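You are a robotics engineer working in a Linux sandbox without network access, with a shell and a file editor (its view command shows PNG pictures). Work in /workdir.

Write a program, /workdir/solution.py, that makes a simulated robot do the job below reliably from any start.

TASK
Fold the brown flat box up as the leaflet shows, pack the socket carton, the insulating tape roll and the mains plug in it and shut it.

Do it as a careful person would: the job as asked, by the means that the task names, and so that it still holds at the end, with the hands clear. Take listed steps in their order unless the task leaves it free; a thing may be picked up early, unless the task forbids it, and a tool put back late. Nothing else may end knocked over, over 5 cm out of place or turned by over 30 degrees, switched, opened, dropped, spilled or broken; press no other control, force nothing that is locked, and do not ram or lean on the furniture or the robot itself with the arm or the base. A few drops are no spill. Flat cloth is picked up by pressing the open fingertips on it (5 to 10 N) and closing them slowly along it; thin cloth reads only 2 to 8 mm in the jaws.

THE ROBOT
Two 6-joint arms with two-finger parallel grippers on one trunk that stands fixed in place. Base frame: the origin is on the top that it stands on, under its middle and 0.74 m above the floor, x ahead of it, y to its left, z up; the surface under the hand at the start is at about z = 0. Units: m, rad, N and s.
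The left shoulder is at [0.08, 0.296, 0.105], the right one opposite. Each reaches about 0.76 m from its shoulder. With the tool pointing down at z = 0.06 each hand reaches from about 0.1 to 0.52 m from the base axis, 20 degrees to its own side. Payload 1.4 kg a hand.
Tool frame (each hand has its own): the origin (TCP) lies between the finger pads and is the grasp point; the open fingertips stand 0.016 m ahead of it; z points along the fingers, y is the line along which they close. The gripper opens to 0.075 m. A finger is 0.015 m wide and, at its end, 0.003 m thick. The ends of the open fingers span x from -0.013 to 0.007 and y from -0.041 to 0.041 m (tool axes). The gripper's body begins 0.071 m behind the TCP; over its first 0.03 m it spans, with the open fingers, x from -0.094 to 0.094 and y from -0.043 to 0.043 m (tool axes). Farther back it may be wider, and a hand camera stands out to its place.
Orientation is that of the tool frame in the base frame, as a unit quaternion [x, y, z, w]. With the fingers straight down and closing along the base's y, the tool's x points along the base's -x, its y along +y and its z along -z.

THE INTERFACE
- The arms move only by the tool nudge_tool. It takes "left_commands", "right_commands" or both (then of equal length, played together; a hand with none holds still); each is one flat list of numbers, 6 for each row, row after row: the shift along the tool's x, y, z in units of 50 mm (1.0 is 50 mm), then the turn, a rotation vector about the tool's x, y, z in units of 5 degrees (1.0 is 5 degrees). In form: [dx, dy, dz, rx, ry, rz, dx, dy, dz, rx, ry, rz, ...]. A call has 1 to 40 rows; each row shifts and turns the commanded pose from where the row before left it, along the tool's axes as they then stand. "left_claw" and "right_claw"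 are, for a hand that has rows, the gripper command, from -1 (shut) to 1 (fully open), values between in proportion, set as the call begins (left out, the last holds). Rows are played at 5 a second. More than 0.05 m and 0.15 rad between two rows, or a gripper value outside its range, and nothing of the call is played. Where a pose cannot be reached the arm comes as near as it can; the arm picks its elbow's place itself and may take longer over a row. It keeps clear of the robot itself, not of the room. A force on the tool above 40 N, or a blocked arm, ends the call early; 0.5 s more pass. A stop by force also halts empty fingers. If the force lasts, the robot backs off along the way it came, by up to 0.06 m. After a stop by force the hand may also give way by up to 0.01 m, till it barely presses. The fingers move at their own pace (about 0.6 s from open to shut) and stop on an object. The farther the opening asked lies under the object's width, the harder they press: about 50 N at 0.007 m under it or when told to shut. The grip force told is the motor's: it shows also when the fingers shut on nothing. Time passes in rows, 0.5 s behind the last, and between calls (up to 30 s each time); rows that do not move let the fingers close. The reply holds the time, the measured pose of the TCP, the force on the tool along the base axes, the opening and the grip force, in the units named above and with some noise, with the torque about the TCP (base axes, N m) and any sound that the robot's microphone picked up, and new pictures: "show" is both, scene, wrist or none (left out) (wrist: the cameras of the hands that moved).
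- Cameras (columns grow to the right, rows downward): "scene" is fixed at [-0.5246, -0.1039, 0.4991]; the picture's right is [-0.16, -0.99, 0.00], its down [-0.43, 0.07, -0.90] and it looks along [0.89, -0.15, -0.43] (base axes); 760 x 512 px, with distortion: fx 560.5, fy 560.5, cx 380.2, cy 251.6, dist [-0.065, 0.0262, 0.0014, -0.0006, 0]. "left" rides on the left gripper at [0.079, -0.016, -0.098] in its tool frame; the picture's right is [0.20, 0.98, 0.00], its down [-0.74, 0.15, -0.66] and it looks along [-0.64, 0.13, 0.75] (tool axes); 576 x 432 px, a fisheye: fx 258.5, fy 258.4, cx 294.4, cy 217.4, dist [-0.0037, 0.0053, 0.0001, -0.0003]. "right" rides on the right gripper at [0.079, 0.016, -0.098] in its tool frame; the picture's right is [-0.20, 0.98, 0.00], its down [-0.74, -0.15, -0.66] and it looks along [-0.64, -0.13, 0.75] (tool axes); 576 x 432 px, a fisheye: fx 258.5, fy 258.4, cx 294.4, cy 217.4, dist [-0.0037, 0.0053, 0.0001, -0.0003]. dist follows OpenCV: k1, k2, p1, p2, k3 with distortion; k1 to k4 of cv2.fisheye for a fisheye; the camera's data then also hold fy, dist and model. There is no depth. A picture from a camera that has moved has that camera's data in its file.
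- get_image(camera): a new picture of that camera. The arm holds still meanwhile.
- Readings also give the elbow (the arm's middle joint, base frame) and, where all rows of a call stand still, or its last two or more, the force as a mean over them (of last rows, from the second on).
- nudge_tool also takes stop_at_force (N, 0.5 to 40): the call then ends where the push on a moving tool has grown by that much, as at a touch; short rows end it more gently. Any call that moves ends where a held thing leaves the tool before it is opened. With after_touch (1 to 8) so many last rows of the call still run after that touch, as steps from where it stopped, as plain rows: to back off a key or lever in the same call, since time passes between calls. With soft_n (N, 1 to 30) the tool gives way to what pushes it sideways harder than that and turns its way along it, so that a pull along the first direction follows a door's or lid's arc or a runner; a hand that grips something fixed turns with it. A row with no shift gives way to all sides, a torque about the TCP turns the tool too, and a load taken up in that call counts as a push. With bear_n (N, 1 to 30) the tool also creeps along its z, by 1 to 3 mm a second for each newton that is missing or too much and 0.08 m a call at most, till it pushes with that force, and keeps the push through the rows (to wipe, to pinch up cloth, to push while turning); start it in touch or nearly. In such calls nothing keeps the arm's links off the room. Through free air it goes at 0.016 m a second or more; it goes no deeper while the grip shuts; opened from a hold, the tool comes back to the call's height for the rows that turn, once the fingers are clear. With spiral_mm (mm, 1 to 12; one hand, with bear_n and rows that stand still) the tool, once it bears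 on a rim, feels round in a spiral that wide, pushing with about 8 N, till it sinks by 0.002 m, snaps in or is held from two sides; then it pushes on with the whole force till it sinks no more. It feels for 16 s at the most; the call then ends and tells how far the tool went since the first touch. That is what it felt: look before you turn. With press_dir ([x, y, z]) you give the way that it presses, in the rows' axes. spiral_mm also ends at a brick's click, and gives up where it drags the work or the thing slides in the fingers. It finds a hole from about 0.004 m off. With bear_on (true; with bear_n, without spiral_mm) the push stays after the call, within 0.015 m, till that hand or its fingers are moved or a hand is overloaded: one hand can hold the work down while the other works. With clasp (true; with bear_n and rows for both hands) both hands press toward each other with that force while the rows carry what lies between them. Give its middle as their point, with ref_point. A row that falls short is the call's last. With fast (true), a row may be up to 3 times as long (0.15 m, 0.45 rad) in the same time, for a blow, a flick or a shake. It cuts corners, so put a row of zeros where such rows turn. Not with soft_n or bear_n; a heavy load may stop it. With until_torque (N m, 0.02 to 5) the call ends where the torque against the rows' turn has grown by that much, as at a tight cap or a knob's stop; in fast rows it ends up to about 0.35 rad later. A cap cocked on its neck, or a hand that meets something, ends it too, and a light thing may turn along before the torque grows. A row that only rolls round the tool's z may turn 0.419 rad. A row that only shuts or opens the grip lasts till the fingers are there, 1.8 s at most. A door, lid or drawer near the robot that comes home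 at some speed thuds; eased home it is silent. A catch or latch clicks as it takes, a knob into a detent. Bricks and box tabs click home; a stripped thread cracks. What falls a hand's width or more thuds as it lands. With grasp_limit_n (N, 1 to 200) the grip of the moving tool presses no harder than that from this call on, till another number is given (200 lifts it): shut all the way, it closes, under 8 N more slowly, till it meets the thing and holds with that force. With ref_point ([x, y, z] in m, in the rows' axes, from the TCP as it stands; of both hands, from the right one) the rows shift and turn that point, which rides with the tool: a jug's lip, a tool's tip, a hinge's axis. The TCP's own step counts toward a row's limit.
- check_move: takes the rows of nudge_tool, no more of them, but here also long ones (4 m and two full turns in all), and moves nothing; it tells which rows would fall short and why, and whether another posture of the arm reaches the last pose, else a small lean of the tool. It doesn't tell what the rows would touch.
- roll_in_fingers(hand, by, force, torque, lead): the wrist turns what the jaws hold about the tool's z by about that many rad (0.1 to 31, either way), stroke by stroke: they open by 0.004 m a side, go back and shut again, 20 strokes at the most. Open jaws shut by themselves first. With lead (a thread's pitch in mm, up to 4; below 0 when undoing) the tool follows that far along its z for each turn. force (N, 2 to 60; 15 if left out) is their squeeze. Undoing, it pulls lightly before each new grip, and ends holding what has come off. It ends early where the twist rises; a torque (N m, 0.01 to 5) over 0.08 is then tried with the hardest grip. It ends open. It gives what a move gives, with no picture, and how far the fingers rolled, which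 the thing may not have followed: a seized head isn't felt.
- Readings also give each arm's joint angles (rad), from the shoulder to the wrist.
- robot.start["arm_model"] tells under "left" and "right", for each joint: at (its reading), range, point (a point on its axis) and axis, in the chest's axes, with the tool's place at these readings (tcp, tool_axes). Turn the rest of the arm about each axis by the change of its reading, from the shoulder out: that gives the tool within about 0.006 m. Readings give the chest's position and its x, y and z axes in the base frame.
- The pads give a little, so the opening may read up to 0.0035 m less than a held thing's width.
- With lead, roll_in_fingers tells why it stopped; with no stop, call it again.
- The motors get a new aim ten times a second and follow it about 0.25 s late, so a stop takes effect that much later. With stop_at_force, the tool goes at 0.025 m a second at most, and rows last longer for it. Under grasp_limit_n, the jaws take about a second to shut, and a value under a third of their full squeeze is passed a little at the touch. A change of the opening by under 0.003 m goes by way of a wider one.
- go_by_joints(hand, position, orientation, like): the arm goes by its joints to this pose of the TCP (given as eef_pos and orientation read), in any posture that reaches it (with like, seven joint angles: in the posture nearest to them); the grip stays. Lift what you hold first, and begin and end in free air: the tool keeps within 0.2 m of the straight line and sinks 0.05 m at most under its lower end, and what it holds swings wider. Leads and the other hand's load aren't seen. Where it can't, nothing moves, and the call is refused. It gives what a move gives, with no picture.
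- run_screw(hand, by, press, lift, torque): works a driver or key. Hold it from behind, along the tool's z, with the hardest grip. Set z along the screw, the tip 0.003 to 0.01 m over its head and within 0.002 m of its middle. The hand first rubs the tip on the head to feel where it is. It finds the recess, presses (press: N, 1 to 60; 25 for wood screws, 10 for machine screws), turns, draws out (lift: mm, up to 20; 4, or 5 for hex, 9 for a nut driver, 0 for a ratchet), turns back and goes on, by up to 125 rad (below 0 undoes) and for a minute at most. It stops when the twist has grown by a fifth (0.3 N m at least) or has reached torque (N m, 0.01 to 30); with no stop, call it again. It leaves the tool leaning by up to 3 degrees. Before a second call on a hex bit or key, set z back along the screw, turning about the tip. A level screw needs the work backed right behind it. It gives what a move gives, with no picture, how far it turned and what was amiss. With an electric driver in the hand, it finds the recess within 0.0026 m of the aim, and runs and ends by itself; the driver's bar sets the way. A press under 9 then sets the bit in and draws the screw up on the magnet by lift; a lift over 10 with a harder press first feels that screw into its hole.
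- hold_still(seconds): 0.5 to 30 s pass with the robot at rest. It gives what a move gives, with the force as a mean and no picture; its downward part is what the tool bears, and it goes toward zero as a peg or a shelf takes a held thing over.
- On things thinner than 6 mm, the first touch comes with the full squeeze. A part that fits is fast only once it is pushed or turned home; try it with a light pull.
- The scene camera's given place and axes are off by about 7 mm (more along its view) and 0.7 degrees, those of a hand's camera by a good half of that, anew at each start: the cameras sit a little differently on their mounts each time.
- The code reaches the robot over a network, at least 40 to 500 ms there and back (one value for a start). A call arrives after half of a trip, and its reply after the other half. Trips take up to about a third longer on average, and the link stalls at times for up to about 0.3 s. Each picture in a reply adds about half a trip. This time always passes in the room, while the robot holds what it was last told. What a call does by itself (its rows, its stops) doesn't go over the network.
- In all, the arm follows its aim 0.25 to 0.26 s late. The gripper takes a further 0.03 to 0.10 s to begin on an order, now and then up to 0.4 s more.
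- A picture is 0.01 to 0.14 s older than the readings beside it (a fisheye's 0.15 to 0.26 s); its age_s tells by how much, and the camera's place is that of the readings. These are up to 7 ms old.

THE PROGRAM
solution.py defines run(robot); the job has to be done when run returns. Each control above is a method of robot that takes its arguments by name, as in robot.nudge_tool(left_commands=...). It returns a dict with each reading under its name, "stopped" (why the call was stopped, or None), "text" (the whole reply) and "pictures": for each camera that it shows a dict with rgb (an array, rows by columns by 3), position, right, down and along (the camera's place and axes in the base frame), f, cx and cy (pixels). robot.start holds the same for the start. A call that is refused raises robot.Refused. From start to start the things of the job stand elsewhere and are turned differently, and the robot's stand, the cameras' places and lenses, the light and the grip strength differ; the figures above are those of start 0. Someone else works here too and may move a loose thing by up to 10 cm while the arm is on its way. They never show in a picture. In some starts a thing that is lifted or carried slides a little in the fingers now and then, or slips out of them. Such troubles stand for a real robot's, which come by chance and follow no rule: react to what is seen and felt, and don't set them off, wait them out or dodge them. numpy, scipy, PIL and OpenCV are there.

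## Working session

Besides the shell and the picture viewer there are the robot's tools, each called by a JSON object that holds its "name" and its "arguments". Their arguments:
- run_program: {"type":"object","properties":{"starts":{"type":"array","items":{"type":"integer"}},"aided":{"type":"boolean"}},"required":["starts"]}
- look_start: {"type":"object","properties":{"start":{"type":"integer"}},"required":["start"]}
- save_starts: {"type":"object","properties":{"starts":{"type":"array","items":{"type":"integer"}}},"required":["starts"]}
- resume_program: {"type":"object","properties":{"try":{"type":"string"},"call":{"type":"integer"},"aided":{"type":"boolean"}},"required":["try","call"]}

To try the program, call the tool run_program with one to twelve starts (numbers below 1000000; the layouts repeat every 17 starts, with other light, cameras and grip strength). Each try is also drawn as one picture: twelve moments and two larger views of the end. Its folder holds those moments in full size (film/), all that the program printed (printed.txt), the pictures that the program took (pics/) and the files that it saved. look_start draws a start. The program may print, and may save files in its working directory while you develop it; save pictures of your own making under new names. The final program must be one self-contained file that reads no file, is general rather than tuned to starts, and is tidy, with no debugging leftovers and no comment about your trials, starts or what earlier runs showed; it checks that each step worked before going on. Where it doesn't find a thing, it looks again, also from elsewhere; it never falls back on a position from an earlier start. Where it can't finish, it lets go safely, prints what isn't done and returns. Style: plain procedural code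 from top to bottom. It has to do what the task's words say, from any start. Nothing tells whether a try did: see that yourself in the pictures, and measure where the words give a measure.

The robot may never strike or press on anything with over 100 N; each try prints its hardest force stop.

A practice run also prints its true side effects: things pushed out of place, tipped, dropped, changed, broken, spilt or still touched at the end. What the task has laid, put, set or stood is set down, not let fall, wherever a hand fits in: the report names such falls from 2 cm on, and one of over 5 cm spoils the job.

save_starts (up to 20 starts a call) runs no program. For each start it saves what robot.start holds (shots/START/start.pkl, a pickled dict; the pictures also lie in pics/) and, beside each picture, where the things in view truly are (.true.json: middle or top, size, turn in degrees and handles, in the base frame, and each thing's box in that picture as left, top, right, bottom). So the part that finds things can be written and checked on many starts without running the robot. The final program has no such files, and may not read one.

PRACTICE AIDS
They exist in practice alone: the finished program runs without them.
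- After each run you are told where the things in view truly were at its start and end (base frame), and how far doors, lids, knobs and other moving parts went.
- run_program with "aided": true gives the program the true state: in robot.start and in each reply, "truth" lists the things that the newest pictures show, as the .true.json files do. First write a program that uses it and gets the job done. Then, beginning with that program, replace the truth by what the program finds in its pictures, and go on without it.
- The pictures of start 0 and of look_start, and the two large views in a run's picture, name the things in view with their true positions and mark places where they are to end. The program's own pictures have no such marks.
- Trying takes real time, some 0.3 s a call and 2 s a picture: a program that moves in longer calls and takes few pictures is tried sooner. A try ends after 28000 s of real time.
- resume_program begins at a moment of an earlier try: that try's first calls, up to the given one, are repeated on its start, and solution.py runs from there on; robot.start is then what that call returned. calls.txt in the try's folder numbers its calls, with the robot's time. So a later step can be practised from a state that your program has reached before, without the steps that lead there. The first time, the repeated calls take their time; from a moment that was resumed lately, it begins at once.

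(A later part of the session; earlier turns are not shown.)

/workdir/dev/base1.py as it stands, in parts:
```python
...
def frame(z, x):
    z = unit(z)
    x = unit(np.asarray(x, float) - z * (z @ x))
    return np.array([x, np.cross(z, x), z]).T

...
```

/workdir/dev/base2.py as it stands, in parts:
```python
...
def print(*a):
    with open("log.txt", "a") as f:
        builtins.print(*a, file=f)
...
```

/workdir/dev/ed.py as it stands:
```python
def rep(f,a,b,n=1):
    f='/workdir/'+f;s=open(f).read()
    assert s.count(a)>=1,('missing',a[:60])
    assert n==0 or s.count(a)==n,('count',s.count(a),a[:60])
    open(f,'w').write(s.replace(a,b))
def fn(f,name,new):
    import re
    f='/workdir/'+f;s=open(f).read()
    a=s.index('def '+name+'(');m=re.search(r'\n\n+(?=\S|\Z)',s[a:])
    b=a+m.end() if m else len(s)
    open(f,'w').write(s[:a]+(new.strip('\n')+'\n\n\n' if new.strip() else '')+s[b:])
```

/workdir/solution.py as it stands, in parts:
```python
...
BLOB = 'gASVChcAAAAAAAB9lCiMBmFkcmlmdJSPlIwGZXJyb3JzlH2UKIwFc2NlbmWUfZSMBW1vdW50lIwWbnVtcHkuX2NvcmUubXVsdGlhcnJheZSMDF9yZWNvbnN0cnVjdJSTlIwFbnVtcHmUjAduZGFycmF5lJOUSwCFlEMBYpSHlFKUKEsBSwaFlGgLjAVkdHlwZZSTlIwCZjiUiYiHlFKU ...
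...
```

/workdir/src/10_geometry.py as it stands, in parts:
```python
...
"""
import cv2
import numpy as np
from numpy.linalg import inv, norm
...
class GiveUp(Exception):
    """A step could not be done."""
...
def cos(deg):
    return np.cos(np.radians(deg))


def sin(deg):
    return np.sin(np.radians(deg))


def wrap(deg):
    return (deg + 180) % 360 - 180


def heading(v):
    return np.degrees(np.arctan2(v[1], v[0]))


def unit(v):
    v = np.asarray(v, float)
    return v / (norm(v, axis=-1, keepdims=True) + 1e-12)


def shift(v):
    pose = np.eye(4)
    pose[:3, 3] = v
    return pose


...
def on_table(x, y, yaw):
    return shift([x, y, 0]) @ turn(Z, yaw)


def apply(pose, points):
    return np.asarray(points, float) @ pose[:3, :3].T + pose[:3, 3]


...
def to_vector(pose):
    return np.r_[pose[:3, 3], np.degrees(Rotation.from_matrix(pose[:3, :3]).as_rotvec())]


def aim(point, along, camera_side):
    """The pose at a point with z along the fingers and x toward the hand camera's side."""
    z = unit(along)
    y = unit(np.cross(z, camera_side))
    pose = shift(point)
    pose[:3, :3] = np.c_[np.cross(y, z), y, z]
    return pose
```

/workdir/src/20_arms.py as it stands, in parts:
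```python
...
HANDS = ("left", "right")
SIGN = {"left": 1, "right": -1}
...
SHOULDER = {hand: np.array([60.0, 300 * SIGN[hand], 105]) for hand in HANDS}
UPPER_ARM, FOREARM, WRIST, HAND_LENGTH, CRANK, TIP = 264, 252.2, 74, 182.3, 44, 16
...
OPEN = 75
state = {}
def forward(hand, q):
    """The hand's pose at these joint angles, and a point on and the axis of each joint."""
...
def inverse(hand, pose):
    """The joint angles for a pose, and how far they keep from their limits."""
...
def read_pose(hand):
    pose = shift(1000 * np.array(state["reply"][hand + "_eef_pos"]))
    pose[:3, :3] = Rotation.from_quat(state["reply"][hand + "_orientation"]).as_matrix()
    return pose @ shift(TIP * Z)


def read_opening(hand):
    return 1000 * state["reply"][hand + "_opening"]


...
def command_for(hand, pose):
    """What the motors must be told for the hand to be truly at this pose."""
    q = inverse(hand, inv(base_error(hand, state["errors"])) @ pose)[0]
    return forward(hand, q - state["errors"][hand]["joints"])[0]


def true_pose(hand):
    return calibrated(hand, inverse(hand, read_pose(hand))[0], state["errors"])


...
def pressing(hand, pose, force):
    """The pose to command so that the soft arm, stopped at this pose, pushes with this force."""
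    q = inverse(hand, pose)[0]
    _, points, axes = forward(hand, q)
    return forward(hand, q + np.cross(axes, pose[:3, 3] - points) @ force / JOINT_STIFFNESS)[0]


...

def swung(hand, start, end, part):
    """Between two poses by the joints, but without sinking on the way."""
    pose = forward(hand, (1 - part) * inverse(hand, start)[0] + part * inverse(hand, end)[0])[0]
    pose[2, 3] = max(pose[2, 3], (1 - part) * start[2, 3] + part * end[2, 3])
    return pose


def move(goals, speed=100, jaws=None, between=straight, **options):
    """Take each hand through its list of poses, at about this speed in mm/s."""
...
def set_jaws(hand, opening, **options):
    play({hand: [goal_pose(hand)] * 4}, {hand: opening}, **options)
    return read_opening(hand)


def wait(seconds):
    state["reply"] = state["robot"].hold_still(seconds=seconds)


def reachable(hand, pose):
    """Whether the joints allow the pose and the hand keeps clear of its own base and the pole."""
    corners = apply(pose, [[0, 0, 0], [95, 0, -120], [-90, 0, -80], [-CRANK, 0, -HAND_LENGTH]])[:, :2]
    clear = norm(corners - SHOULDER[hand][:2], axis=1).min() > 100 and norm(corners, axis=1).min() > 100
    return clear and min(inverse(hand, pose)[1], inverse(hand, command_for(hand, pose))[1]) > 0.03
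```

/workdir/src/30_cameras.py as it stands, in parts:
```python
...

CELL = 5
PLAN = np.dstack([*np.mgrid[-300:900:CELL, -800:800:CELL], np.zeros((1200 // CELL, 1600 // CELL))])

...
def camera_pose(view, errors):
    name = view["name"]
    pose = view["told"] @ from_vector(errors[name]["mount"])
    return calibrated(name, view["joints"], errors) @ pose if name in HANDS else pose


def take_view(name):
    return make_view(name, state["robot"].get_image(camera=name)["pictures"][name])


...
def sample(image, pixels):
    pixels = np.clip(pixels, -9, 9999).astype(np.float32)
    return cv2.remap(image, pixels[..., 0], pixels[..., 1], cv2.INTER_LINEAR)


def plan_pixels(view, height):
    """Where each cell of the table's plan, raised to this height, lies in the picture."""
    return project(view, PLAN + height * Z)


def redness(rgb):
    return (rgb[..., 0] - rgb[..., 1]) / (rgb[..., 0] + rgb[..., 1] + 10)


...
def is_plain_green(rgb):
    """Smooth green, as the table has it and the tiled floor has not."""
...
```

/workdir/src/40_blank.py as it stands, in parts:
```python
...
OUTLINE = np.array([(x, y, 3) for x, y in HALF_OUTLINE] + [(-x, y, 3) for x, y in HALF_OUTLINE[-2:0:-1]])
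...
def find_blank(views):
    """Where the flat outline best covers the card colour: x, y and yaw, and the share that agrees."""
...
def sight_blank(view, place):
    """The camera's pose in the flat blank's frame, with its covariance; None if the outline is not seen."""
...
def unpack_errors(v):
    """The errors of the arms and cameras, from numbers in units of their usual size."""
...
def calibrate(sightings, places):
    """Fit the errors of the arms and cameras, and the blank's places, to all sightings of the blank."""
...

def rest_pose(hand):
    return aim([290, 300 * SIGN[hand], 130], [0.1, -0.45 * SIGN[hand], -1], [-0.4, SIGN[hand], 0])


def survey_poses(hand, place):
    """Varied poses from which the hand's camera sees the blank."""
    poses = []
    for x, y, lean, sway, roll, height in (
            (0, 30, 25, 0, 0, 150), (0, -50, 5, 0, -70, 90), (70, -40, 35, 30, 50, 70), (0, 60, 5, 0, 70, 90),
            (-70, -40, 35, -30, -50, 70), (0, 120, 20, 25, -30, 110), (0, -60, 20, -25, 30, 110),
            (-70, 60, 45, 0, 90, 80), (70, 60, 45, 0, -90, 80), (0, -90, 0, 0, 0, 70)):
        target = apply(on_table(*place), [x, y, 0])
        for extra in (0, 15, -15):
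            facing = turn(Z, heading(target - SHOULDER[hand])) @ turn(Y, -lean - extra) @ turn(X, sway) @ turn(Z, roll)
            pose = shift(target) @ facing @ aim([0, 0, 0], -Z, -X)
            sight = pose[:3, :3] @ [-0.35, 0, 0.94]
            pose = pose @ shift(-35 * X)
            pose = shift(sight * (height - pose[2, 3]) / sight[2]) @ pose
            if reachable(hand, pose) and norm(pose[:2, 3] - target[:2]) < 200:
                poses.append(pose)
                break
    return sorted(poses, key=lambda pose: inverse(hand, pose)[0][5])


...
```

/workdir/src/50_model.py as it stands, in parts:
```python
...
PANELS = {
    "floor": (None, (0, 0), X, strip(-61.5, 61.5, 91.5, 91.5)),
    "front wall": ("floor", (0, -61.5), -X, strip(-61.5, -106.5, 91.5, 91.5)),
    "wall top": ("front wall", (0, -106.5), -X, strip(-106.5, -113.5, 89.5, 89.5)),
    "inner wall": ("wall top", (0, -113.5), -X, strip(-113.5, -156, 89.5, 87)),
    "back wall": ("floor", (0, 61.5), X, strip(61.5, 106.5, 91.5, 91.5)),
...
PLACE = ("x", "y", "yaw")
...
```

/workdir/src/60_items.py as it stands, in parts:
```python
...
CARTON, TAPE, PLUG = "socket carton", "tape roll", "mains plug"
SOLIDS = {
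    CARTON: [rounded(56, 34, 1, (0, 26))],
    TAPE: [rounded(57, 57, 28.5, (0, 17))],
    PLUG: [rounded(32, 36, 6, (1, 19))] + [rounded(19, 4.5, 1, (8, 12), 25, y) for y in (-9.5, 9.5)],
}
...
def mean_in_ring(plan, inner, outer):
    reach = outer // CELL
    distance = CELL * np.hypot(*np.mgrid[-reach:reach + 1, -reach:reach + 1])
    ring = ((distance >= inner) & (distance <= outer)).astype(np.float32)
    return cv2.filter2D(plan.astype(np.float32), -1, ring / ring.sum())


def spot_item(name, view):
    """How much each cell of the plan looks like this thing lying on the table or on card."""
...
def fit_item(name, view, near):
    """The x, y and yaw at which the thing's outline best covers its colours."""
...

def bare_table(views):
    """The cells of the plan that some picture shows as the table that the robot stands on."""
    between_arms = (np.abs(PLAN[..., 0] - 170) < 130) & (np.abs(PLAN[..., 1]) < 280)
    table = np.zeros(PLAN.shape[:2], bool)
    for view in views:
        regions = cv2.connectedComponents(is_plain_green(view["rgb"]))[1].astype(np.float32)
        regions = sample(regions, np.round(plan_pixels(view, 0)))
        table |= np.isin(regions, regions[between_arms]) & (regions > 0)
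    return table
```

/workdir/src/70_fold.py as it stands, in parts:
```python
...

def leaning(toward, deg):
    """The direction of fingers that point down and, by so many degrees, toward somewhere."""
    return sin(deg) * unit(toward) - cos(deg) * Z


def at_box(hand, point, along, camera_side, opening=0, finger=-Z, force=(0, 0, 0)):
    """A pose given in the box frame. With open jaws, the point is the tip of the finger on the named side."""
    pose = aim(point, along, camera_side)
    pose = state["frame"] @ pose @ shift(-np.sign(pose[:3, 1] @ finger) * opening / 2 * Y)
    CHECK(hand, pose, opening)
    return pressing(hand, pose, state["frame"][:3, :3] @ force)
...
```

View /workdir/v/a.png

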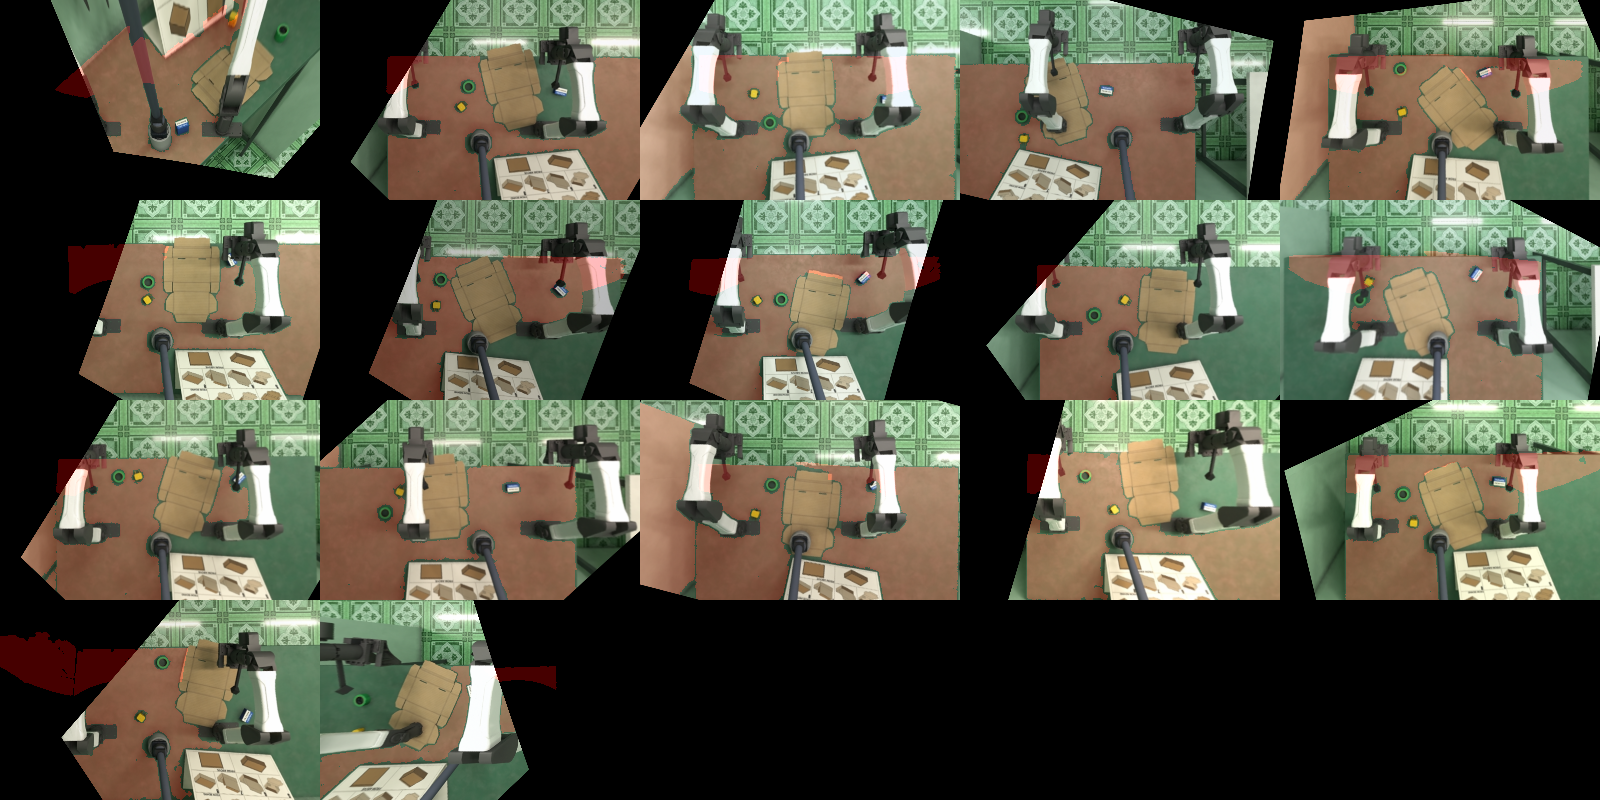

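```bash
cd /workdir && cp -r src dev/src_old && cp dev/dbg.py dev/dbg_old.py && rm src/70_fold.py && cd dev && python3 - <<'E'
from ed import *
fn('src/60_items.py','bare_table','''
def bare_table(views):
    """The cells of the plan that some picture shows as bare table; the room's walls are brighter."""
    between_arms = (np.abs(PLAN[..., 0] - 200) < 150) & (np.abs(PLAN[..., 1]) < 320)
    table = np.zeros(PLAN.shape[:2], bool)
    for view in views:
        pixels = plan_pixels(view, 0)
        plain, light = sample(is_plain_green(view["rgb"]), pixels) > 0, sample(view["rgb"], pixels)[..., 1]
        if np.any(plain & between_arms):
            table |= plain & (light < 1.2 * np.median(light[plain & between_arms]))
    return table
''')
rep('src/10_geometry.py','def aim(point','''def leaning(toward, deg):
    """The direction of fingers that point down and, by so many degrees, toward somewhere."""
    return sin(deg) * unit(toward) - cos(deg) * Z


def at_height(pose, z):
    return shift((z - pose[2, 3]) * Z) @ pose


def aim(point''')
fn('src/20_arms.py','swung','''
def swung(hand, start, end, part):
    """Between two poses by the joints, with the height changing evenly."""
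    pose = forward(hand, (1 - part) * inverse(hand, start)[0] + part * inverse(hand, end)[0])[0]
    return at_height(pose, (1 - part) * start[2, 3] + part * end[2, 3])
''')
fn('src/20_arms.py','travel','''
def travel(goals, jaws=None):
    """Take hands through free air. After a stop, tie the command to a known pose again."""
    move(goals, 190, jaws, swung)
    for hand in sorted(state["adrift"] & set(goals)):
        command = command_for(hand, goals[hand][-1])
        try:
            state["reply"] = state["robot"].go_by_joints(
                hand=hand, position=(apply(command, -TIP * Z) / 1000).tolist(),
                orientation=Rotation.from_matrix(command[:3, :3]).as_quat().tolist(),
                like=np.insert(inverse(hand, command)[0], 2, 0).tolist())
        except state["robot"].Refused as refusal:
            DEBUG("   refused", refusal)
            continue
        state["command"][hand] = read_pose(hand) if state["reply"]["stopped"] else command
        if not state["reply"]["stopped"]:
            state["adrift"].remove(hand)
    return not state["adrift"] & set(goals)


def rise(*hands, height=70):
    """Take the push off, then lift the hands straight up."""
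    move({hand: [true_pose(hand), at_height(true_pose(hand), max(height, true_pose(hand)[2, 3]))] for hand in hands})
''')
fn('src/40_blank.py','rest_pose','''
def rest_pose(hand):
    ahead = np.array([cos(30), -SIGN[hand] * sin(30), 0])
    return aim([300, 260 * SIGN[hand], 125], leaning(ahead, 10), -ahead)


def rest(*hands):
    travel({hand: [rest_pose(hand)] for hand in hands}, {hand: 0 for hand in hands})
''')
rep('src/40_blank.py','''        for extra in (0, 15, -15):
''','''        for extra, nearer in ((0, 0), (15, 0), (-15, 0), (0, 100), (0, 200)):
''')
rep('src/40_blank.py','''            if reachable(hand, pose) and norm(pose[:2, 3] - target[:2]) < 200:''',
'''            pose[:2, 3] += nearer * unit(SHOULDER[hand] - target)[:2]
            if reachable(hand, pose) and pose[0, 3] < 370 and -100 < SIGN[hand] * pose[1, 3] < 400:''')
fn('src/40_blank.py','survey','''
def look_for_blank():
    """The flat blank's place as seen from the resting hands, and the pictures."""
    rest(*HANDS)
    views = [take_view(name) for name in CAMERAS]
    place, share = find_blank(views)
    if share < 0.6:
        views += look_around()
        place, share = find_blank(views)
    DEBUG("blank", place, round(share, 2), TRUE_PLACE())
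    if share < 0.6:
        raise GiveUp("the flat box is not to be seen")
    return place, views


def look_around():
    """Pictures from other places: along the table to both sides, and with each arm out of the way."""
    views = []
    for hand in HANDS:
        for x, y, facing in ((270, 220, 75), (240, 60, -100)):
            ahead = np.array([cos(facing), SIGN[hand] * sin(facing), 0])
            travel({hand: [aim([x, y * SIGN[hand], 115], leaning(X, 5), -ahead)] * 3}, {hand: 0})
            views += [take_view(hand), take_view("scene")]
        rest(hand)
    return views


def survey():
    """Look at the blank from many poses and calibrate on it; again, if it was moved meanwhile."""
    place, _ = look_for_blank()
    for _ in range(3):
        views = []
        for hand in HANDS:
            for pose in survey_poses(hand, place):
                travel({hand: [pose] * 3})
                views.append(take_view(hand))
            rest(hand)
        before, (place, last_views) = place, look_for_blank()
        if norm(place[:2] - before[:2]) < 12 and abs(wrap(place[2] - before[2])) < 5:
            break
    views += last_views
    for view in views:
        found = sight_blank(view, place)
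        if found:
            state["sightings"].append((view, len(state["places"]), *found))
    DEBUG("survey", len(views), "views", "".join(v[0]["name"][0] for v in state["sightings"]))
    state["places"] = calibrate(state["sightings"], state["places"] + [place])
    state["box"].update(zip(PLACE, state["places"][-1]))
    return [dict(view, pose=camera_pose(view, state["errors"])) for view in views]
''')
fn('src/40_blank.py','begin','')
rep('src/30_cameras.py','CELL = 5\n','CAMERAS = ("scene", *HANDS)\nCELL = 5\n')
E
cd .. && cat >> src/50_model.py <<'E'
def box_place():
    return np.array([state["box"][key] for key in PLACE])


def box_frame():
    return on_table(*box_place())


def at_box(hand, point, along, camera_side, opening=0, finger=-Z, force=(0, 0, 0)):
    """A pose given in the box frame. With open jaws, the point is the tip of the finger on the named side."""
    pose = aim(point, along, camera_side)
    pose = box_frame() @ pose @ shift(-np.sign(pose[:3, 1] @ finger) * opening / 2 * Y)
    CHECK(hand, pose, opening)
    return pressing(hand, pose, box_frame()[:3, :3] @ force)


E
cat > src/65_carry.py <<'E'
# ---------------------------------------------------------------- carrying the three things

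GRIPS = {CARTON: [(0, 34), (180, 34), (90, 56), (270, 56)], PLUG: [(0, 36), (180, 36)],
         TAPE: [(angle, 57) for angle in range(0, 360, 20)]}
LEANS = (0, 12, -12, 24, -24, 34, 44)
HOVER = 70


def see_item(name, views):
    """Note where the pictures show a thing; tell whether they do."""
    likeness = np.array([spot_item(name, view) for view in views])
    total = cv2.blur(np.sum(np.clip(likeness - 0.2, 0, 0.4), axis=0), (3, 3))
    row, column = np.unravel_index(total.argmax(), total.shape)
    if total.max() < 0.06:
        DEBUG("  unseen", name, round(likeness.max(), 2))
        return False
    state["items"][name] = fit_item(name, views[likeness[:, row, column].argmax()], PLAN[row, column])
    ITEM(name, likeness[:, row, column].max())
    return True


def find_item(name, views=None):
    rest(*HANDS)
    if not see_item(name, views or [take_view(camera) for camera in CAMERAS]) and not see_item(name, look_around()):
        raise GiveUp(f"the {name} is not to be seen")


def grip_pose(name, point, side, lean):
    """The hand round a thing that stands at this point, with the hand camera toward the heading side."""
    toward = np.array([cos(side), sin(side), 0])
    along, middle = leaning(-toward, lean), SOLIDS[name][0][:, 2].mean()
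    return aim(point + middle * Z + along * (middle - 4 - 7 * sin(abs(lean))) / cos(lean), along, toward)


def plan_carry(name, goals):
    """For the first goal (x, y, z, yaw) that can be served: the hand, its two poses and the width gripped."""
    x, y, yaw = state["items"][name]
    for *point, goal_yaw in goals:
        plans = []
        for hand, lean, (angle, width) in product(HANDS, LEANS, GRIPS[name]):
            pick = grip_pose(name, np.array([x, y, 0]), yaw + angle, lean)
            for flip in (0, 180):
                put = grip_pose(name, np.array(point), goal_yaw + flip + angle * (name != TAPE), lean)
                if all(reachable(hand, shift(z * Z) @ pose) for pose in (pick, put) for z in (0, HOVER)):
                    rolls = sum(abs(inverse(hand, pose)[0][5]) for pose in (pick, put))
                    cost = abs(lean) + width + 6 * rolls + norm(pick[:3, 3] - SHOULDER[hand]) / 20
                    plans.append((cost, hand, pick, put, width))
        if plans:
            return min(plans, key=lambda plan: plan[0])[1:]
    raise GiveUp(f"no hand can carry the {name}")


def carry(name, goals, clearance=36):
    """One try at setting a thing down at a goal. Afterwards its place is known anew."""
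    hand, pick, put, width = plan_carry(name, goals)
    travel({hand: [shift(HOVER * Z) @ pick] * 3}, {hand: OPEN})
    if not see_item(name, [take_view(hand)]):
        return find_item(name)
    looker, looked_from = hand, pick
    hand, pick, put, width = plan_carry(name, goals)
    if hand != looker:
        return rest(looker)
    change = to_vector(inv(looked_from) @ pick)
    if norm(change[:3]) > 25 or norm(change[3:]) > 35:
        return None
    DEBUG("carry", name, hand, pick[:3, 3], pick[:3, 2], put[:3, 3], width)
    move({hand: [shift(35 * Z) @ pick, pick]}, 80, {hand: min(width + 30, OPEN)})
    held = set_jaws(hand, 0)
    DEBUG("  held", held)
    if 15 < held < 62:
        near = swung(hand, pick, put, max(1 - 160 / norm(put[:3, 3] - pick[:3, 3]), 0))
        way = [at_height(pose, pick[2, 3] + z) for pose, z in ((pick, 36), (near, 36), (near, clearance), (put, clearance))]
        if move({hand: way}, 130, between=swung):
            move({hand: [shift(8 * Z) @ put, put, put]}, 60)
        elif read_opening(hand) > 15:
            travel({hand: [at_height(pick, true_pose(hand)[2, 3])]})
            move({hand: [pick]}, 60)
    set_jaws(hand, min(held + 9, OPEN))
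    rise(hand, height=HOVER + 5)
    set_jaws(hand, OPEN)
    if not see_item(name, [take_view(hand)]):
        find_item(name)
    return rest(hand)


# ---------------------------------------------------------------- making room

FLAT_PLACE = np.array([250.0, 0, 90])
PARKING = [(x, side * y, 0, side * 140) for y in (338, 430, 530) for x in (220, 310) for side in (1, -1)]
HANDOVER = [(x, y, 0, 0) for y in (0, 60, -60, 120, -120) for x in (220, 300)]


def change_of_place(start, goal):
    return np.r_[goal[:2] - start[:2], wrap(goal[2] - start[2])]


def gap_to_blank(point, parts):
    """How far a point keeps from the blank at these parts of its way to the work place."""
    frames = [on_table(*box_place() + part * change_of_place(box_place(), FLAT_PLACE)) for part in parts]
    outlines = [np.float32(apply(frame, OUTLINE)[:, :2]) for frame in frames]
    return -max(cv2.pointPolygonTest(outline, (float(point[0]), float(point[1])), True) for outline in outlines)


def in_the_way(point, margin):
    return abs(point[1]) < 285 + margin or gap_to_blank(point, np.linspace(0, 1, 20)) < margin


def make_room(table):
    """Set aside the things that lie where the box will be folded, or on its way there."""
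    for _ in range(14):
        names = [name for name, place in state["items"].items() if in_the_way(place, 40)]
        if not names:
            return
        name = max(names, key=lambda name: abs(state["items"][name][1]))
        here, others = state["items"][name], [place for other, place in state["items"].items() if other != name]
        spots = [spot for spot in PARKING if not in_the_way(spot, 50)]
        spots += [spot for spot in HANDOVER if gap_to_blank(spot, [0]) > 45 and norm(spot[:2] - here[:2]) > 40]
        bare = mean_in_ring(table, 0, 18) > 0.95
        carry(name, [spot for spot in spots if bare[cell_of(spot)] and all(norm(spot[:2] - p[:2]) > 82 for p in others)])
    raise GiveUp("the things could not be set aside")


def drag_blank(place):
    """One stroke that slides the blank toward the work place under two open fingertips."""
    change = change_of_place(place, FLAT_PLACE)
    for part in (1, 0.5, 0.25):
        frames = [on_table(*place + t * change) for t in np.linspace(0, part, 7)]
        plans = []
        for hand, y, side in product(HANDS, (20, -30), range(0, 360, 20)):
            path = [frame @ aim([0, y, 3], -Z, [cos(side), sin(side), 0]) for frame in frames]
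            if all(reachable(hand, pose) for pose in path):
                joints = np.array([inverse(hand, pose)[0] for pose in path])
                plans.append((np.abs(joints[:, 5]).max() + joints[:, 1].max(), hand, path))
        if plans:
            _, hand, path = min(plans, key=lambda plan: plan[0])
            travel({hand: [shift(45 * Z) @ path[0]]}, {hand: OPEN})
            move({hand: [shift(3 * Z) @ path[0]] + [pressing(hand, pose, -9 * Z) for pose in path[:1] + path]}, 70)
            ANG("drag", hand)
            return rise(hand)
    raise GiveUp("no hand reaches the flat box")


def bring_blank():
    place = box_place()
    for _ in range(6):
        if np.all(np.abs(change_of_place(place, FLAT_PLACE)) < (11, 16, 5)):
            return
        drag_blank(place)
        place, _ = look_for_blank()
    raise GiveUp("the flat box could not be slid between the arms")


E
cd dev && python3 - <<'E'
from ed import *
rep('src/10_geometry.py','import cv2\n','from itertools import product\n\nimport cv2\n')
rep('src/30_cameras.py','def redness(','''def cell_of(point):
    return tuple(np.round((point[:2] - PLAN[0, 0, :2]) / CELL).astype(int))


def redness(''')
E
cat > dbg.py <<'E'
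import pickle, builtins, time, traceback
np.set_printoptions(precision=1, suppress=True, linewidth=200)
SHORT = {"left side": "Ls", "right side": "Rs", "left front ear": "Lf", "right front ear": "Rf", "left back ear": "Lb", "right back ear": "Rb",
         "front wall": "fw", "wall top": "wt", "inner wall": "iw", "back wall": "bw", "lid": "lid", "left wing": "Lw", "right wing": "Rw", "flap": "fl"}
TNAME = {n: "brown flat box " + {"left wing": "left lid wing", "right wing": "right lid wing", "flap": "lid flap"}.get(n, n) for n in SHORT}
TNAME.update({CARTON: CARTON, TAPE: "insulating tape roll", PLUG: PLUG})
TRUTH = {}
CALLS = [0]
def DEBUG(*a):
    with open("log.txt", "a") as f:
        builtins.print(*a, file=f)

class Spy:
    def __init__(self, robot):
        self.r = robot; self.start = robot.start; self.Refused = robot.Refused
        self.note(robot.start)
    def note(self, r):
        for t in r.get("truth", []):
            old = TRUTH.get(t["name"])
            if old and not t["name"].startswith("brown flat box ") and "centre" in t and norm(np.subtract(t["centre"], old["centre"])) > 0.02:
                DEBUG("   ~", CALLS[0], t["name"], old["centre"], "->", t["centre"], t.get("tilt") or "")
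            TRUTH[t["name"]] = dict(t, call=CALLS[0])
    def __getattr__(self, name):
        def call(**kw):
            CALLS[0] += 1
            r = getattr(self.r, name)(**kw)
            self.note(r)
            odd = [(k, v) for k, v in r.items() if not k.startswith(("left_", "right_", "chest", "time", "text", "pictures", "truth", "left joints", "right joints")) and v]
            if odd: DEBUG("   !", CALLS[0], str(odd)[:260])
            return r
        return call

def light(v): return {k: x for k, x in v.items() if not (isinstance(x, np.ndarray) and x.size > 100)}
_make_view = make_view
def make_view(name, picture):
    v = _make_view(name, picture)
    with open("views.pkl", "ab") as f:
        pickle.dump(dict(light(v), call=CALLS[0], truth=dict(TRUTH), box=dict(state.get("box", {})), gauge=state.get("gauge", np.eye(4))), f)
    return v

def TRUE_PLACE(name="brown flat box"):
    if name not in TRUTH: return np.zeros(3)
    b = TRUTH[name]
    F = state.get("gauge", np.eye(4)) @ on_table(1000 * b["centre"][0], 1000 * b["centre"][1], b.get("yaw", 0))
    return np.r_[F[:2, 3], heading(F[:3, 0])]
_survey = survey
def survey():
    views = _survey()
    if TRUTH:
        state["gauge"] = np.eye(4); DEBUG("gauge", change_of_place(TRUE_PLACE(), box_place()))
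        state["gauge"] = box_frame() @ inv(on_table(*TRUE_PLACE()))
    return views
def ITEM(name, score):
    DEBUG("  item", CALLS[0], name, state["items"][name], "%.2f" % score, *(["err", change_of_place(TRUE_PLACE(TNAME[name]), state["items"][name])] if TRUTH else []))
def NOW(n):
    return TRUTH[TNAME[n]]["now"] if TNAME[n] in TRUTH else 0
def ANG(tag="", *hands):
    s = ""
    for h in hands:
        B = box_frame()
        s += " %s[%.0f %.0f %.1f] F[%.0f %.0f %.0f] o%.1f" % (h[0], *(inv(B) @ true_pose(h))[:3, 3], *(B[:3, :3].T @ state["reply"][h + "_ft_force"]), read_opening(h))
    last = state.setdefault("last", {})
    new = [n for n in SHORT if abs(NOW(n) - last.get(n, 0)) > 1.5]
    off = change_of_place(box_place(), TRUE_PLACE()) if TRUTH else np.zeros(3)
    tilt = TRUTH.get("brown flat box", {}).get("tilt")
    DEBUG(CALLS[0], tag + s, "|", " ".join("%s=%.0f%s" % (SHORT[n], NOW(n), "" if TRUTH[TNAME[n]]["call"] == CALLS[0] else "?") for n in new), "off %s" % off.round() if np.abs(off).max() > 2.5 else "", "tilt %s" % tilt if tilt else "")
    for n in new: last[n] = NOW(n)
def FIT(names):
    DEBUG(CALLS[0], "fit", box_place(), *(["err", change_of_place(TRUE_PLACE(), box_place())] if TRUTH else []), " ".join("%s=%.0f" % (SHORT[n], state["box"][n]) + ("(%.0f)" % NOW(n) if TRUTH else "") for n in names if n in SHORT))
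def MARK(name):
    st = {k: v for k, v in state.items() if k not in ("robot", "reply")}
    st["sightings"] = [(light(s[0]), *s[1:]) for s in st["sightings"]]
    with open("m%d.pkl" % CALLS[0], "wb") as f:
        pickle.dump((st, TRUTH, CALLS[0]), f)
    DEBUG("MARK", name, CALLS[0], "t", state["reply"].get("time"))
def RESUME(robot):
    import base64
    st, tr, n = pickle.loads(base64.b64decode(BLOB))
    TRUTH.update(tr); CALLS[0] = n
    state.update(st); state["robot"] = Spy(robot); state["reply"] = robot.start; state["last"] = {}
    if "left_eef_pos" not in robot.start: wait(0.5)
def SNAP(*names):
    return [take_view(n) for n in names or CAMERAS]

from scipy.spatial import ConvexHull
def pieces(hand, o):
    out = []
    for s in (1, -1):
        L = [(0, -6, 2.9), (-25, -25, 6), (-52, -50, 16), (-75, -60, 24)]
        for a, b in zip(L, L[1:]):
            out.append([(x, s * (o / 2 + y), z) for z, x0, t in (a, b) for x in (x0, 7) for y in (0, t)])
    out.append([(x, y, z) for x in (-95, 7) for y in (-43, 43) for z in (-72, -105)])
    out.append([(-44 + 30 * cos(a), 30 * sin(a), z) for a in range(0, 360, 45) for z in (-105, -215)])
    out.append([(84 + x, -16 * SIGN[hand] + y, -120 + z) for x in (-14, 14) for y in (-14, 14) for z in (-14, 14)])
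    return [np.array(p, float) for p in out]
def cloud(ps):
    return np.concatenate([(p[:, None] * t + p[None] * (1 - t)).reshape(-1, 3) for p in ps for t in (0.25, 0.5)])
def CHECK(hand, pose, opening=0):
    if not reachable(hand, pose): DEBUG("   ?", hand, (inv(box_frame()) @ pose)[:3, 3].round(), "unreachable", " ".join("%.2f" % q for q in inverse(hand, pose)[0]))

def begin(robot):
    state.clear()
    state.update(robot=robot, reply=robot.start, adrift=set(HANDS), errors=unpack_errors(np.zeros(42)),
                 sightings=[], places=[], items={}, box=dict.fromkeys(PANELS, 0.0))
    state["command"] = {hand: read_pose(hand) for hand in HANDS}

def run(robot):
    try:
        RESUME(robot) if "BLOB" in globals() else begin(Spy(robot))
        main()
    except Exception:
        DEBUG(traceback.format_exc()[-700:])

E
cat > e3.py <<'E'
def main():
    views = survey()
    for name in SOLIDS:
        find_item(name, views)
    MARK("found")
    make_room(bare_table(views))
    MARK("room")
    bring_blank()
    survey()
    MARK("flat")
E
cd .. && sed -i 's# dev/steps.py##' mk && ./mk dev/e3.py && echo ok
```

```text
ok
```

{"name": "run_program", "arguments": {"starts": [1,0,3], "aided": true}}

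```text
start 1: the program ran to its end; ended at 187 s after 109 calls; force stops 0; side effects: none; picture: runs/048_start1/film.png
truly, at the start (base frame, m): brown flat box middle [0.314, -0.151, 0.002], turned 103.0 degrees; socket carton middle [0.248, -0.394, 0.013], turned 76.0 degrees; brown flat box inside top [0.313, -0.151, 0.003], turned 103.0 degrees; insulating tape roll middle [0.269, 0.059, 0.009], turned -28.0 degrees; mains plug middle [0.172, 0.09, 0.01], turned -50.0 degrees; brown flat box left front ear middle [0.425, -0.242, 0.002], turned to -0.0 degrees (shut 90.0, open 0.0); brown flat box left side middle [0.341, -0.262, 0.002], turned to 0.0 degrees (shut 90.0, open 0.0); brown flat box left back ear middle [0.259, -0.281, 0.002], turned to 0.0 degrees (shut 90.0, open 0.0); brown flat box front wall middle [0.396, -0.131, 0.002], turned to -0.0 degrees (shut 90.0, open 0.0); brown flat box wall top middle [0.421, -0.125, 0.002], turned to -0.0 degrees (shut 90.0, open 0.0); brown flat box inner wall middle [0.446, -0.12, 0.002], turned to -0.0 degrees (shut 90.0, open 0.0); brown flat box back wall middle [0.232, -0.17, 0.002], turned to -0.0 degrees (shut 90.0, open 0.0); brown flat box left lid wing middle [0.177, -0.29, 0.002], turned to 0.0 degrees (shut 90.0, open 0.0); brown flat box lid middle [0.155, -0.189, 0.002], turned to -0.0 degrees (shut 90.0, open 0.0); brown flat box right front ear middle [0.372, -0.02, 0.002], turned to -0.0 degrees (shut 90.0, open 0.0); brown flat box right side middle [0.288, -0.04, 0.002], turned to 0.0 degrees (shut 90.0, open 0.0)
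truly, at the end (base frame, m): brown flat box middle [0.247, -0.017, 0.002], turned 104.0 degrees; socket carton middle [0.248, -0.394, 0.013], turned 76.0 degrees; brown flat box inside top [0.245, -0.018, 0.003], turned 104.0 degrees; insulating tape roll middle [0.308, 0.335, 0.009], turned -25.0 degrees; mains plug middle [0.221, 0.334, 0.01], turned -39.0 degrees; brown flat box left side middle [0.274, -0.128, 0.002], turned to 0.2 degrees (shut 90.0, open 0.0); brown flat box right front ear middle [0.303, 0.115, 0.002], turned to -0.0 degrees (shut 90.0, open 0.0); brown flat box left back ear middle [0.193, -0.148, 0.002], turned to 0.3 degrees (shut 90.0, open 0.0); brown flat box left front ear middle [0.359, -0.107, 0.002], turned to 0.2 degrees (shut 90.0, open 0.0); brown flat box right side middle [0.219, 0.094, 0.002], turned to 0.1 degrees (shut 90.0, open 0.0); brown flat box left lid wing middle [0.111, -0.158, 0.002], turned to 0.1 degrees (shut 90.0, open 0.0); brown flat box right back ear middle [0.138, 0.073, 0.002], turned to 0.1 degrees (shut 90.0, open 0.0); brown flat box back wall middle [0.165, -0.038, 0.002], turned to 0.0 degrees (shut 90.0, open 0.0); brown flat box wall top middle [0.353, 0.01, 0.002], turned to -0.0 degrees (shut 90.0, open 0.0); brown flat box inner wall middle [0.378, 0.016, 0.002], turned to -0.0 degrees (shut 90.0, open 0.0); brown flat box front wall middle [0.328, 0.003, 0.002], turned to 0.1 degrees (shut 90.0, open 0.0)
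truly, parts that move: brown flat box left front ear turns from 90 (shut) to 0 (open) degrees: -0 at the start, -0 to 0.2 on the way, 0.2 at the end; brown flat box left side turns from 90 (shut) to 0 (open) degrees: 0 at the start, 0 to 0.2 on the way, 0.2 at the end; brown flat box left back ear turns from 90 (shut) to 0 (open) degrees: 0 at the start, 0 to 0.3 on the way, 0.3 at the end; brown flat box front wall turns from 90 (shut) to 0 (open) degrees: -0 at the start, -0 to 0.2 on the way, 0.1 at the end; brown flat box wall top turns from 90 (shut) to 0 (open) degrees: -0 at the start, -0 to -0 on the way, -0 at the end; brown flat box inner wall turns from 90 (shut) to 0 (open) degrees: -0 at the start, -0 to -0 on the way, -0 at the end; brown flat box back wall turns from 90 (shut) to 0 (open) degrees: -0 at the start, -0 to 0.1 on the way, 0 at the end; brown flat box left lid wing turns from 90 (shut) to 0 (open) degrees: 0 at the start, 0 to 0.1 on the way, 0.1 at the end

start 0: the program ran to its end; ended at 119 s after 67 calls; force stops 0; side effects: none; picture: runs/048_start0/film.png
truly, at the start (base frame, m): brown flat box middle [0.294, -0.321, 0.002], turned -137.0 degrees; socket carton middle [0.055, -0.102, 0.013], turned 111.0 degrees; brown flat box inside top [0.295, -0.322, 0.003], turned -137.0 degrees; insulating tape roll middle [0.526, -0.588, 0.009], turned 90.0 degrees; mains plug middle [0.586, -0.346, 0.01], turned 153.0 degrees; brown flat box left back ear middle [0.435, -0.304, 0.002], turned to 0.0 degrees (shut 90.0, open 0.0); brown flat box left side middle [0.378, -0.243, 0.002], turned to 0.0 degrees (shut 90.0, open 0.0); brown flat box back wall middle [0.352, -0.382, 0.002], turned to -0.0 degrees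 (shut 90.0, open 0.0); brown flat box left lid wing middle [0.483, -0.372, 0.002], turned to 0.0 degrees (shut 90.0, open 0.0); brown flat box left front ear middle [0.319, -0.18, 0.002], turned to -0.0 degrees (shut 90.0, open 0.0); brown flat box lid middle [0.405, -0.44, 0.002], turned to -0.0 degrees (shut 90.0, open 0.0); brown flat box front wall middle [0.237, -0.259, 0.002], turned to -0.0 degrees (shut 90.0, open 0.0); brown flat box wall top middle [0.219, -0.24, 0.002], turned to -0.0 degrees (shut 90.0, open 0.0); brown flat box lid flap middle [0.456, -0.495, 0.002], turned to 0.0 degrees (shut 90.0, open 0.0); brown flat box right back ear middle [0.268, -0.46, 0.002], turned to 0.0 degrees (shut 90.0, open 0.0); brown flat box inner wall middle [0.202, -0.221, 0.002], turned to 0.0 degrees (shut 90.0, open 0.0)
truly, at the end (base frame, m): brown flat box middle [0.294, -0.321, 0.002], turned -137.0 degrees; socket carton middle [0.225, 0.339, 0.013], turned -38.0 degrees; brown flat box inside top [0.295, -0.322, 0.003], turned -137.0 degrees; insulating tape roll middle [0.526, -0.588, 0.009], turned 90.0 degrees; mains plug middle [0.243, -0.502, 0.01], turned 41.0 degrees; brown flat box front wall middle [0.237, -0.259, 0.002], turned to -0.0 degrees (shut 90.0, open 0.0); brown flat box wall top middle [0.219, -0.24, 0.002], turned to -0.0 degrees (shut 90.0, open 0.0); brown flat box left side middle [0.378, -0.243, 0.002], turned to 0.0 degrees (shut 90.0, open 0.0); brown flat box left front ear middle [0.319, -0.18, 0.002], turned to -0.0 degrees (shut 90.0, open 0.0); brown flat box inner wall middle [0.202, -0.221, 0.002], turned to 0.0 degrees (shut 90.0, open 0.0); brown flat box back wall middle [0.352, -0.382, 0.002], turned to -0.0 degrees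 (shut 90.0, open 0.0); brown flat box left back ear middle [0.435, -0.304, 0.002], turned to 0.0 degrees (shut 90.0, open 0.0); brown flat box right side middle [0.211, -0.398, 0.002], turned to 0.0 degrees (shut 90.0, open 0.0); brown flat box right front ear middle [0.152, -0.335, 0.002], turned to -0.0 degrees (shut 90.0, open 0.0); brown flat box right back ear middle [0.268, -0.46, 0.002], turned to 0.0 degrees (shut 90.0, open 0.0); brown flat box lid middle [0.405, -0.44, 0.002], turned to -0.0 degrees (shut 90.0, open 0.0)
truly, parts that move: brown flat box left back ear turns from 90 (shut) to 0 (open) degrees: 0 at the start, 0 to 0 on the way, 0 at the end; brown flat box left side turns from 90 (shut) to 0 (open) degrees: 0 at the start, 0 to 0 on the way, 0 at the end; brown flat box back wall turns from 90 (shut) to 0 (open) degrees: -0 at the start, -0 to -0 on the way, -0 at the end; brown flat box left lid wing turns from 90 (shut) to 0 (open) degrees: 0 at the start, 0 to 0 on the way, 0 at the end; brown flat box left front ear turns from 90 (shut) to 0 (open) degrees: -0 at the start, -0 to -0 on the way, -0 at the end; brown flat box lid turns from 90 (shut) to 0 (open) degrees: -0 at the start, -0 to -0 on the way, -0 at the end; brown flat box front wall turns from 90 (shut) to 0 (open) degrees: -0 at the start, -0 to -0 on the way, -0 at the end; brown flat box wall top turns from 90 (shut) to 0 (open) degrees: -0 at the start, -0 to -0 on the way, -0 at the end

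start 3: the program ran to its end; ended at 143 s after 86 calls; force stops 0; side effects: none; picture: runs/048_start3/film.png
truly, at the start (base frame, m): brown flat box middle [0.225, 0.318, 0.002], turned 107.0 degrees; socket carton middle [0.234, 0.068, 0.013], turned -99.0 degrees; brown flat box inside top [0.223, 0.318, 0.003], turned 107.0 degrees; insulating tape roll middle [0.105, 0.489, 0.009], turned 98.0 degrees; mains plug middle [-0.012, 0.482, 0.01], turned 174.0 degrees; brown flat box inner wall middle [0.354, 0.359, 0.002], turned to -0.0 degrees (shut 90.0, open 0.0); brown flat box left front ear middle [0.342, 0.236, 0.002], turned to -0.0 degrees (shut 90.0, open 0.0); brown flat box wall top middle [0.33, 0.351, 0.002], turned to -0.0 degrees (shut 90.0, open 0.0); brown flat box front wall middle [0.305, 0.344, 0.002], turned to -0.0 degrees (shut 90.0, open 0.0); brown flat box left side middle [0.259, 0.209, 0.002], turned to 0.0 degrees (shut 90.0, open 0.0); brown flat box right front ear middle [0.273, 0.453, 0.002], turned to -0.0 degrees (shut 90.0, open 0.0); brown flat box right side middle [0.19, 0.427, 0.002], turned to 0.0 degrees (shut 90.0, open 0.0); brown flat box left back ear middle [0.179, 0.184, 0.002], turned to 0.0 degrees (shut 90.0, open 0.0); brown flat box back wall middle [0.144, 0.293, 0.002], turned to -0.0 degrees (shut 90.0, open 0.0); brown flat box left lid wing middle [0.098, 0.17, 0.002], turned to 0.0 degrees (shut 90.0, open 0.0); brown flat box lid middle [0.069, 0.269, 0.002], turned to -0.0 degrees (shut 90.0, open 0.0)
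truly, at the end (base frame, m): brown flat box middle [0.236, 0.035, 0.002], turned 85.0 degrees; socket carton middle [0.218, -0.337, 0.013], turned -140.0 degrees; brown flat box inside top [0.234, 0.035, 0.003], turned 85.0 degrees; insulating tape roll middle [0.105, 0.489, 0.009], turned 98.0 degrees; mains plug middle [-0.012, 0.482, 0.01], turned 174.0 degrees; brown flat box right side middle [0.247, 0.149, 0.002], turned to 0.4 degrees (shut 90.0, open 0.0); brown flat box right front ear middle [0.333, 0.14, 0.002], turned to 0.1 degrees (shut 90.0, open 0.0); brown flat box right back ear middle [0.163, 0.156, 0.002], turned to 0.3 degrees (shut 90.0, open 0.0); brown flat box left front ear middle [0.312, -0.087, 0.002], turned to 0.0 degrees (shut 90.0, open 0.0); brown flat box left side middle [0.225, -0.079, 0.002], turned to 0.3 degrees (shut 90.0, open 0.0); brown flat box front wall middle [0.32, 0.027, 0.002], turned to 0.2 degrees (shut 90.0, open 0.0); brown flat box wall top middle [0.346, 0.025, 0.002], turned to 0.0 degrees (shut 90.0, open 0.0); brown flat box right lid wing middle [0.08, 0.153, 0.002], turned to 0.1 degrees (shut 90.0, open 0.0); brown flat box left back ear middle [0.142, -0.071, 0.002], turned to 0.7 degrees (shut 90.0, open 0.0); brown flat box inner wall middle [0.371, 0.022, 0.002], turned to 0.0 degrees (shut 90.0, open 0.0); brown flat box back wall middle [0.152, 0.043, 0.002], turned to 0.0 degrees (shut 90.0, open 0.0)
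truly, parts that move: brown flat box inner wall turns from 90 (shut) to 0 (open) degrees: -0 at the start, -0 to -0 on the way, 0 at the end; brown flat box left front ear turns from 90 (shut) to 0 (open) degrees: -0 at the start, -0 to -0 on the way, 0 at the end; brown flat box wall top turns from 90 (shut) to 0 (open) degrees: -0 at the start, -0 to -0 on the way, 0 at the end; brown flat box front wall turns from 90 (shut) to 0 (open) degrees: -0 at the start, -0 to 0.2 on the way, 0.2 at the end; brown flat box left side turns from 90 (shut) to 0 (open) degrees: 0 at the start, 0 to 0.3 on the way, 0.3 at the end; brown flat box right front ear turns from 90 (shut) to 0 (open) degrees: -0 at the start, -0 to 0.1 on the way, 0.1 at the end; brown flat box right side turns from 90 (shut) to 0 (open) degrees: 0 at the start, 0 to 0.4 on the way, 0.4 at the end; brown flat box left back ear turns from 90 (shut) to 0 (open) degrees: 0 at the start, 0 to 0.7 on the way, 0.7 at the end
```

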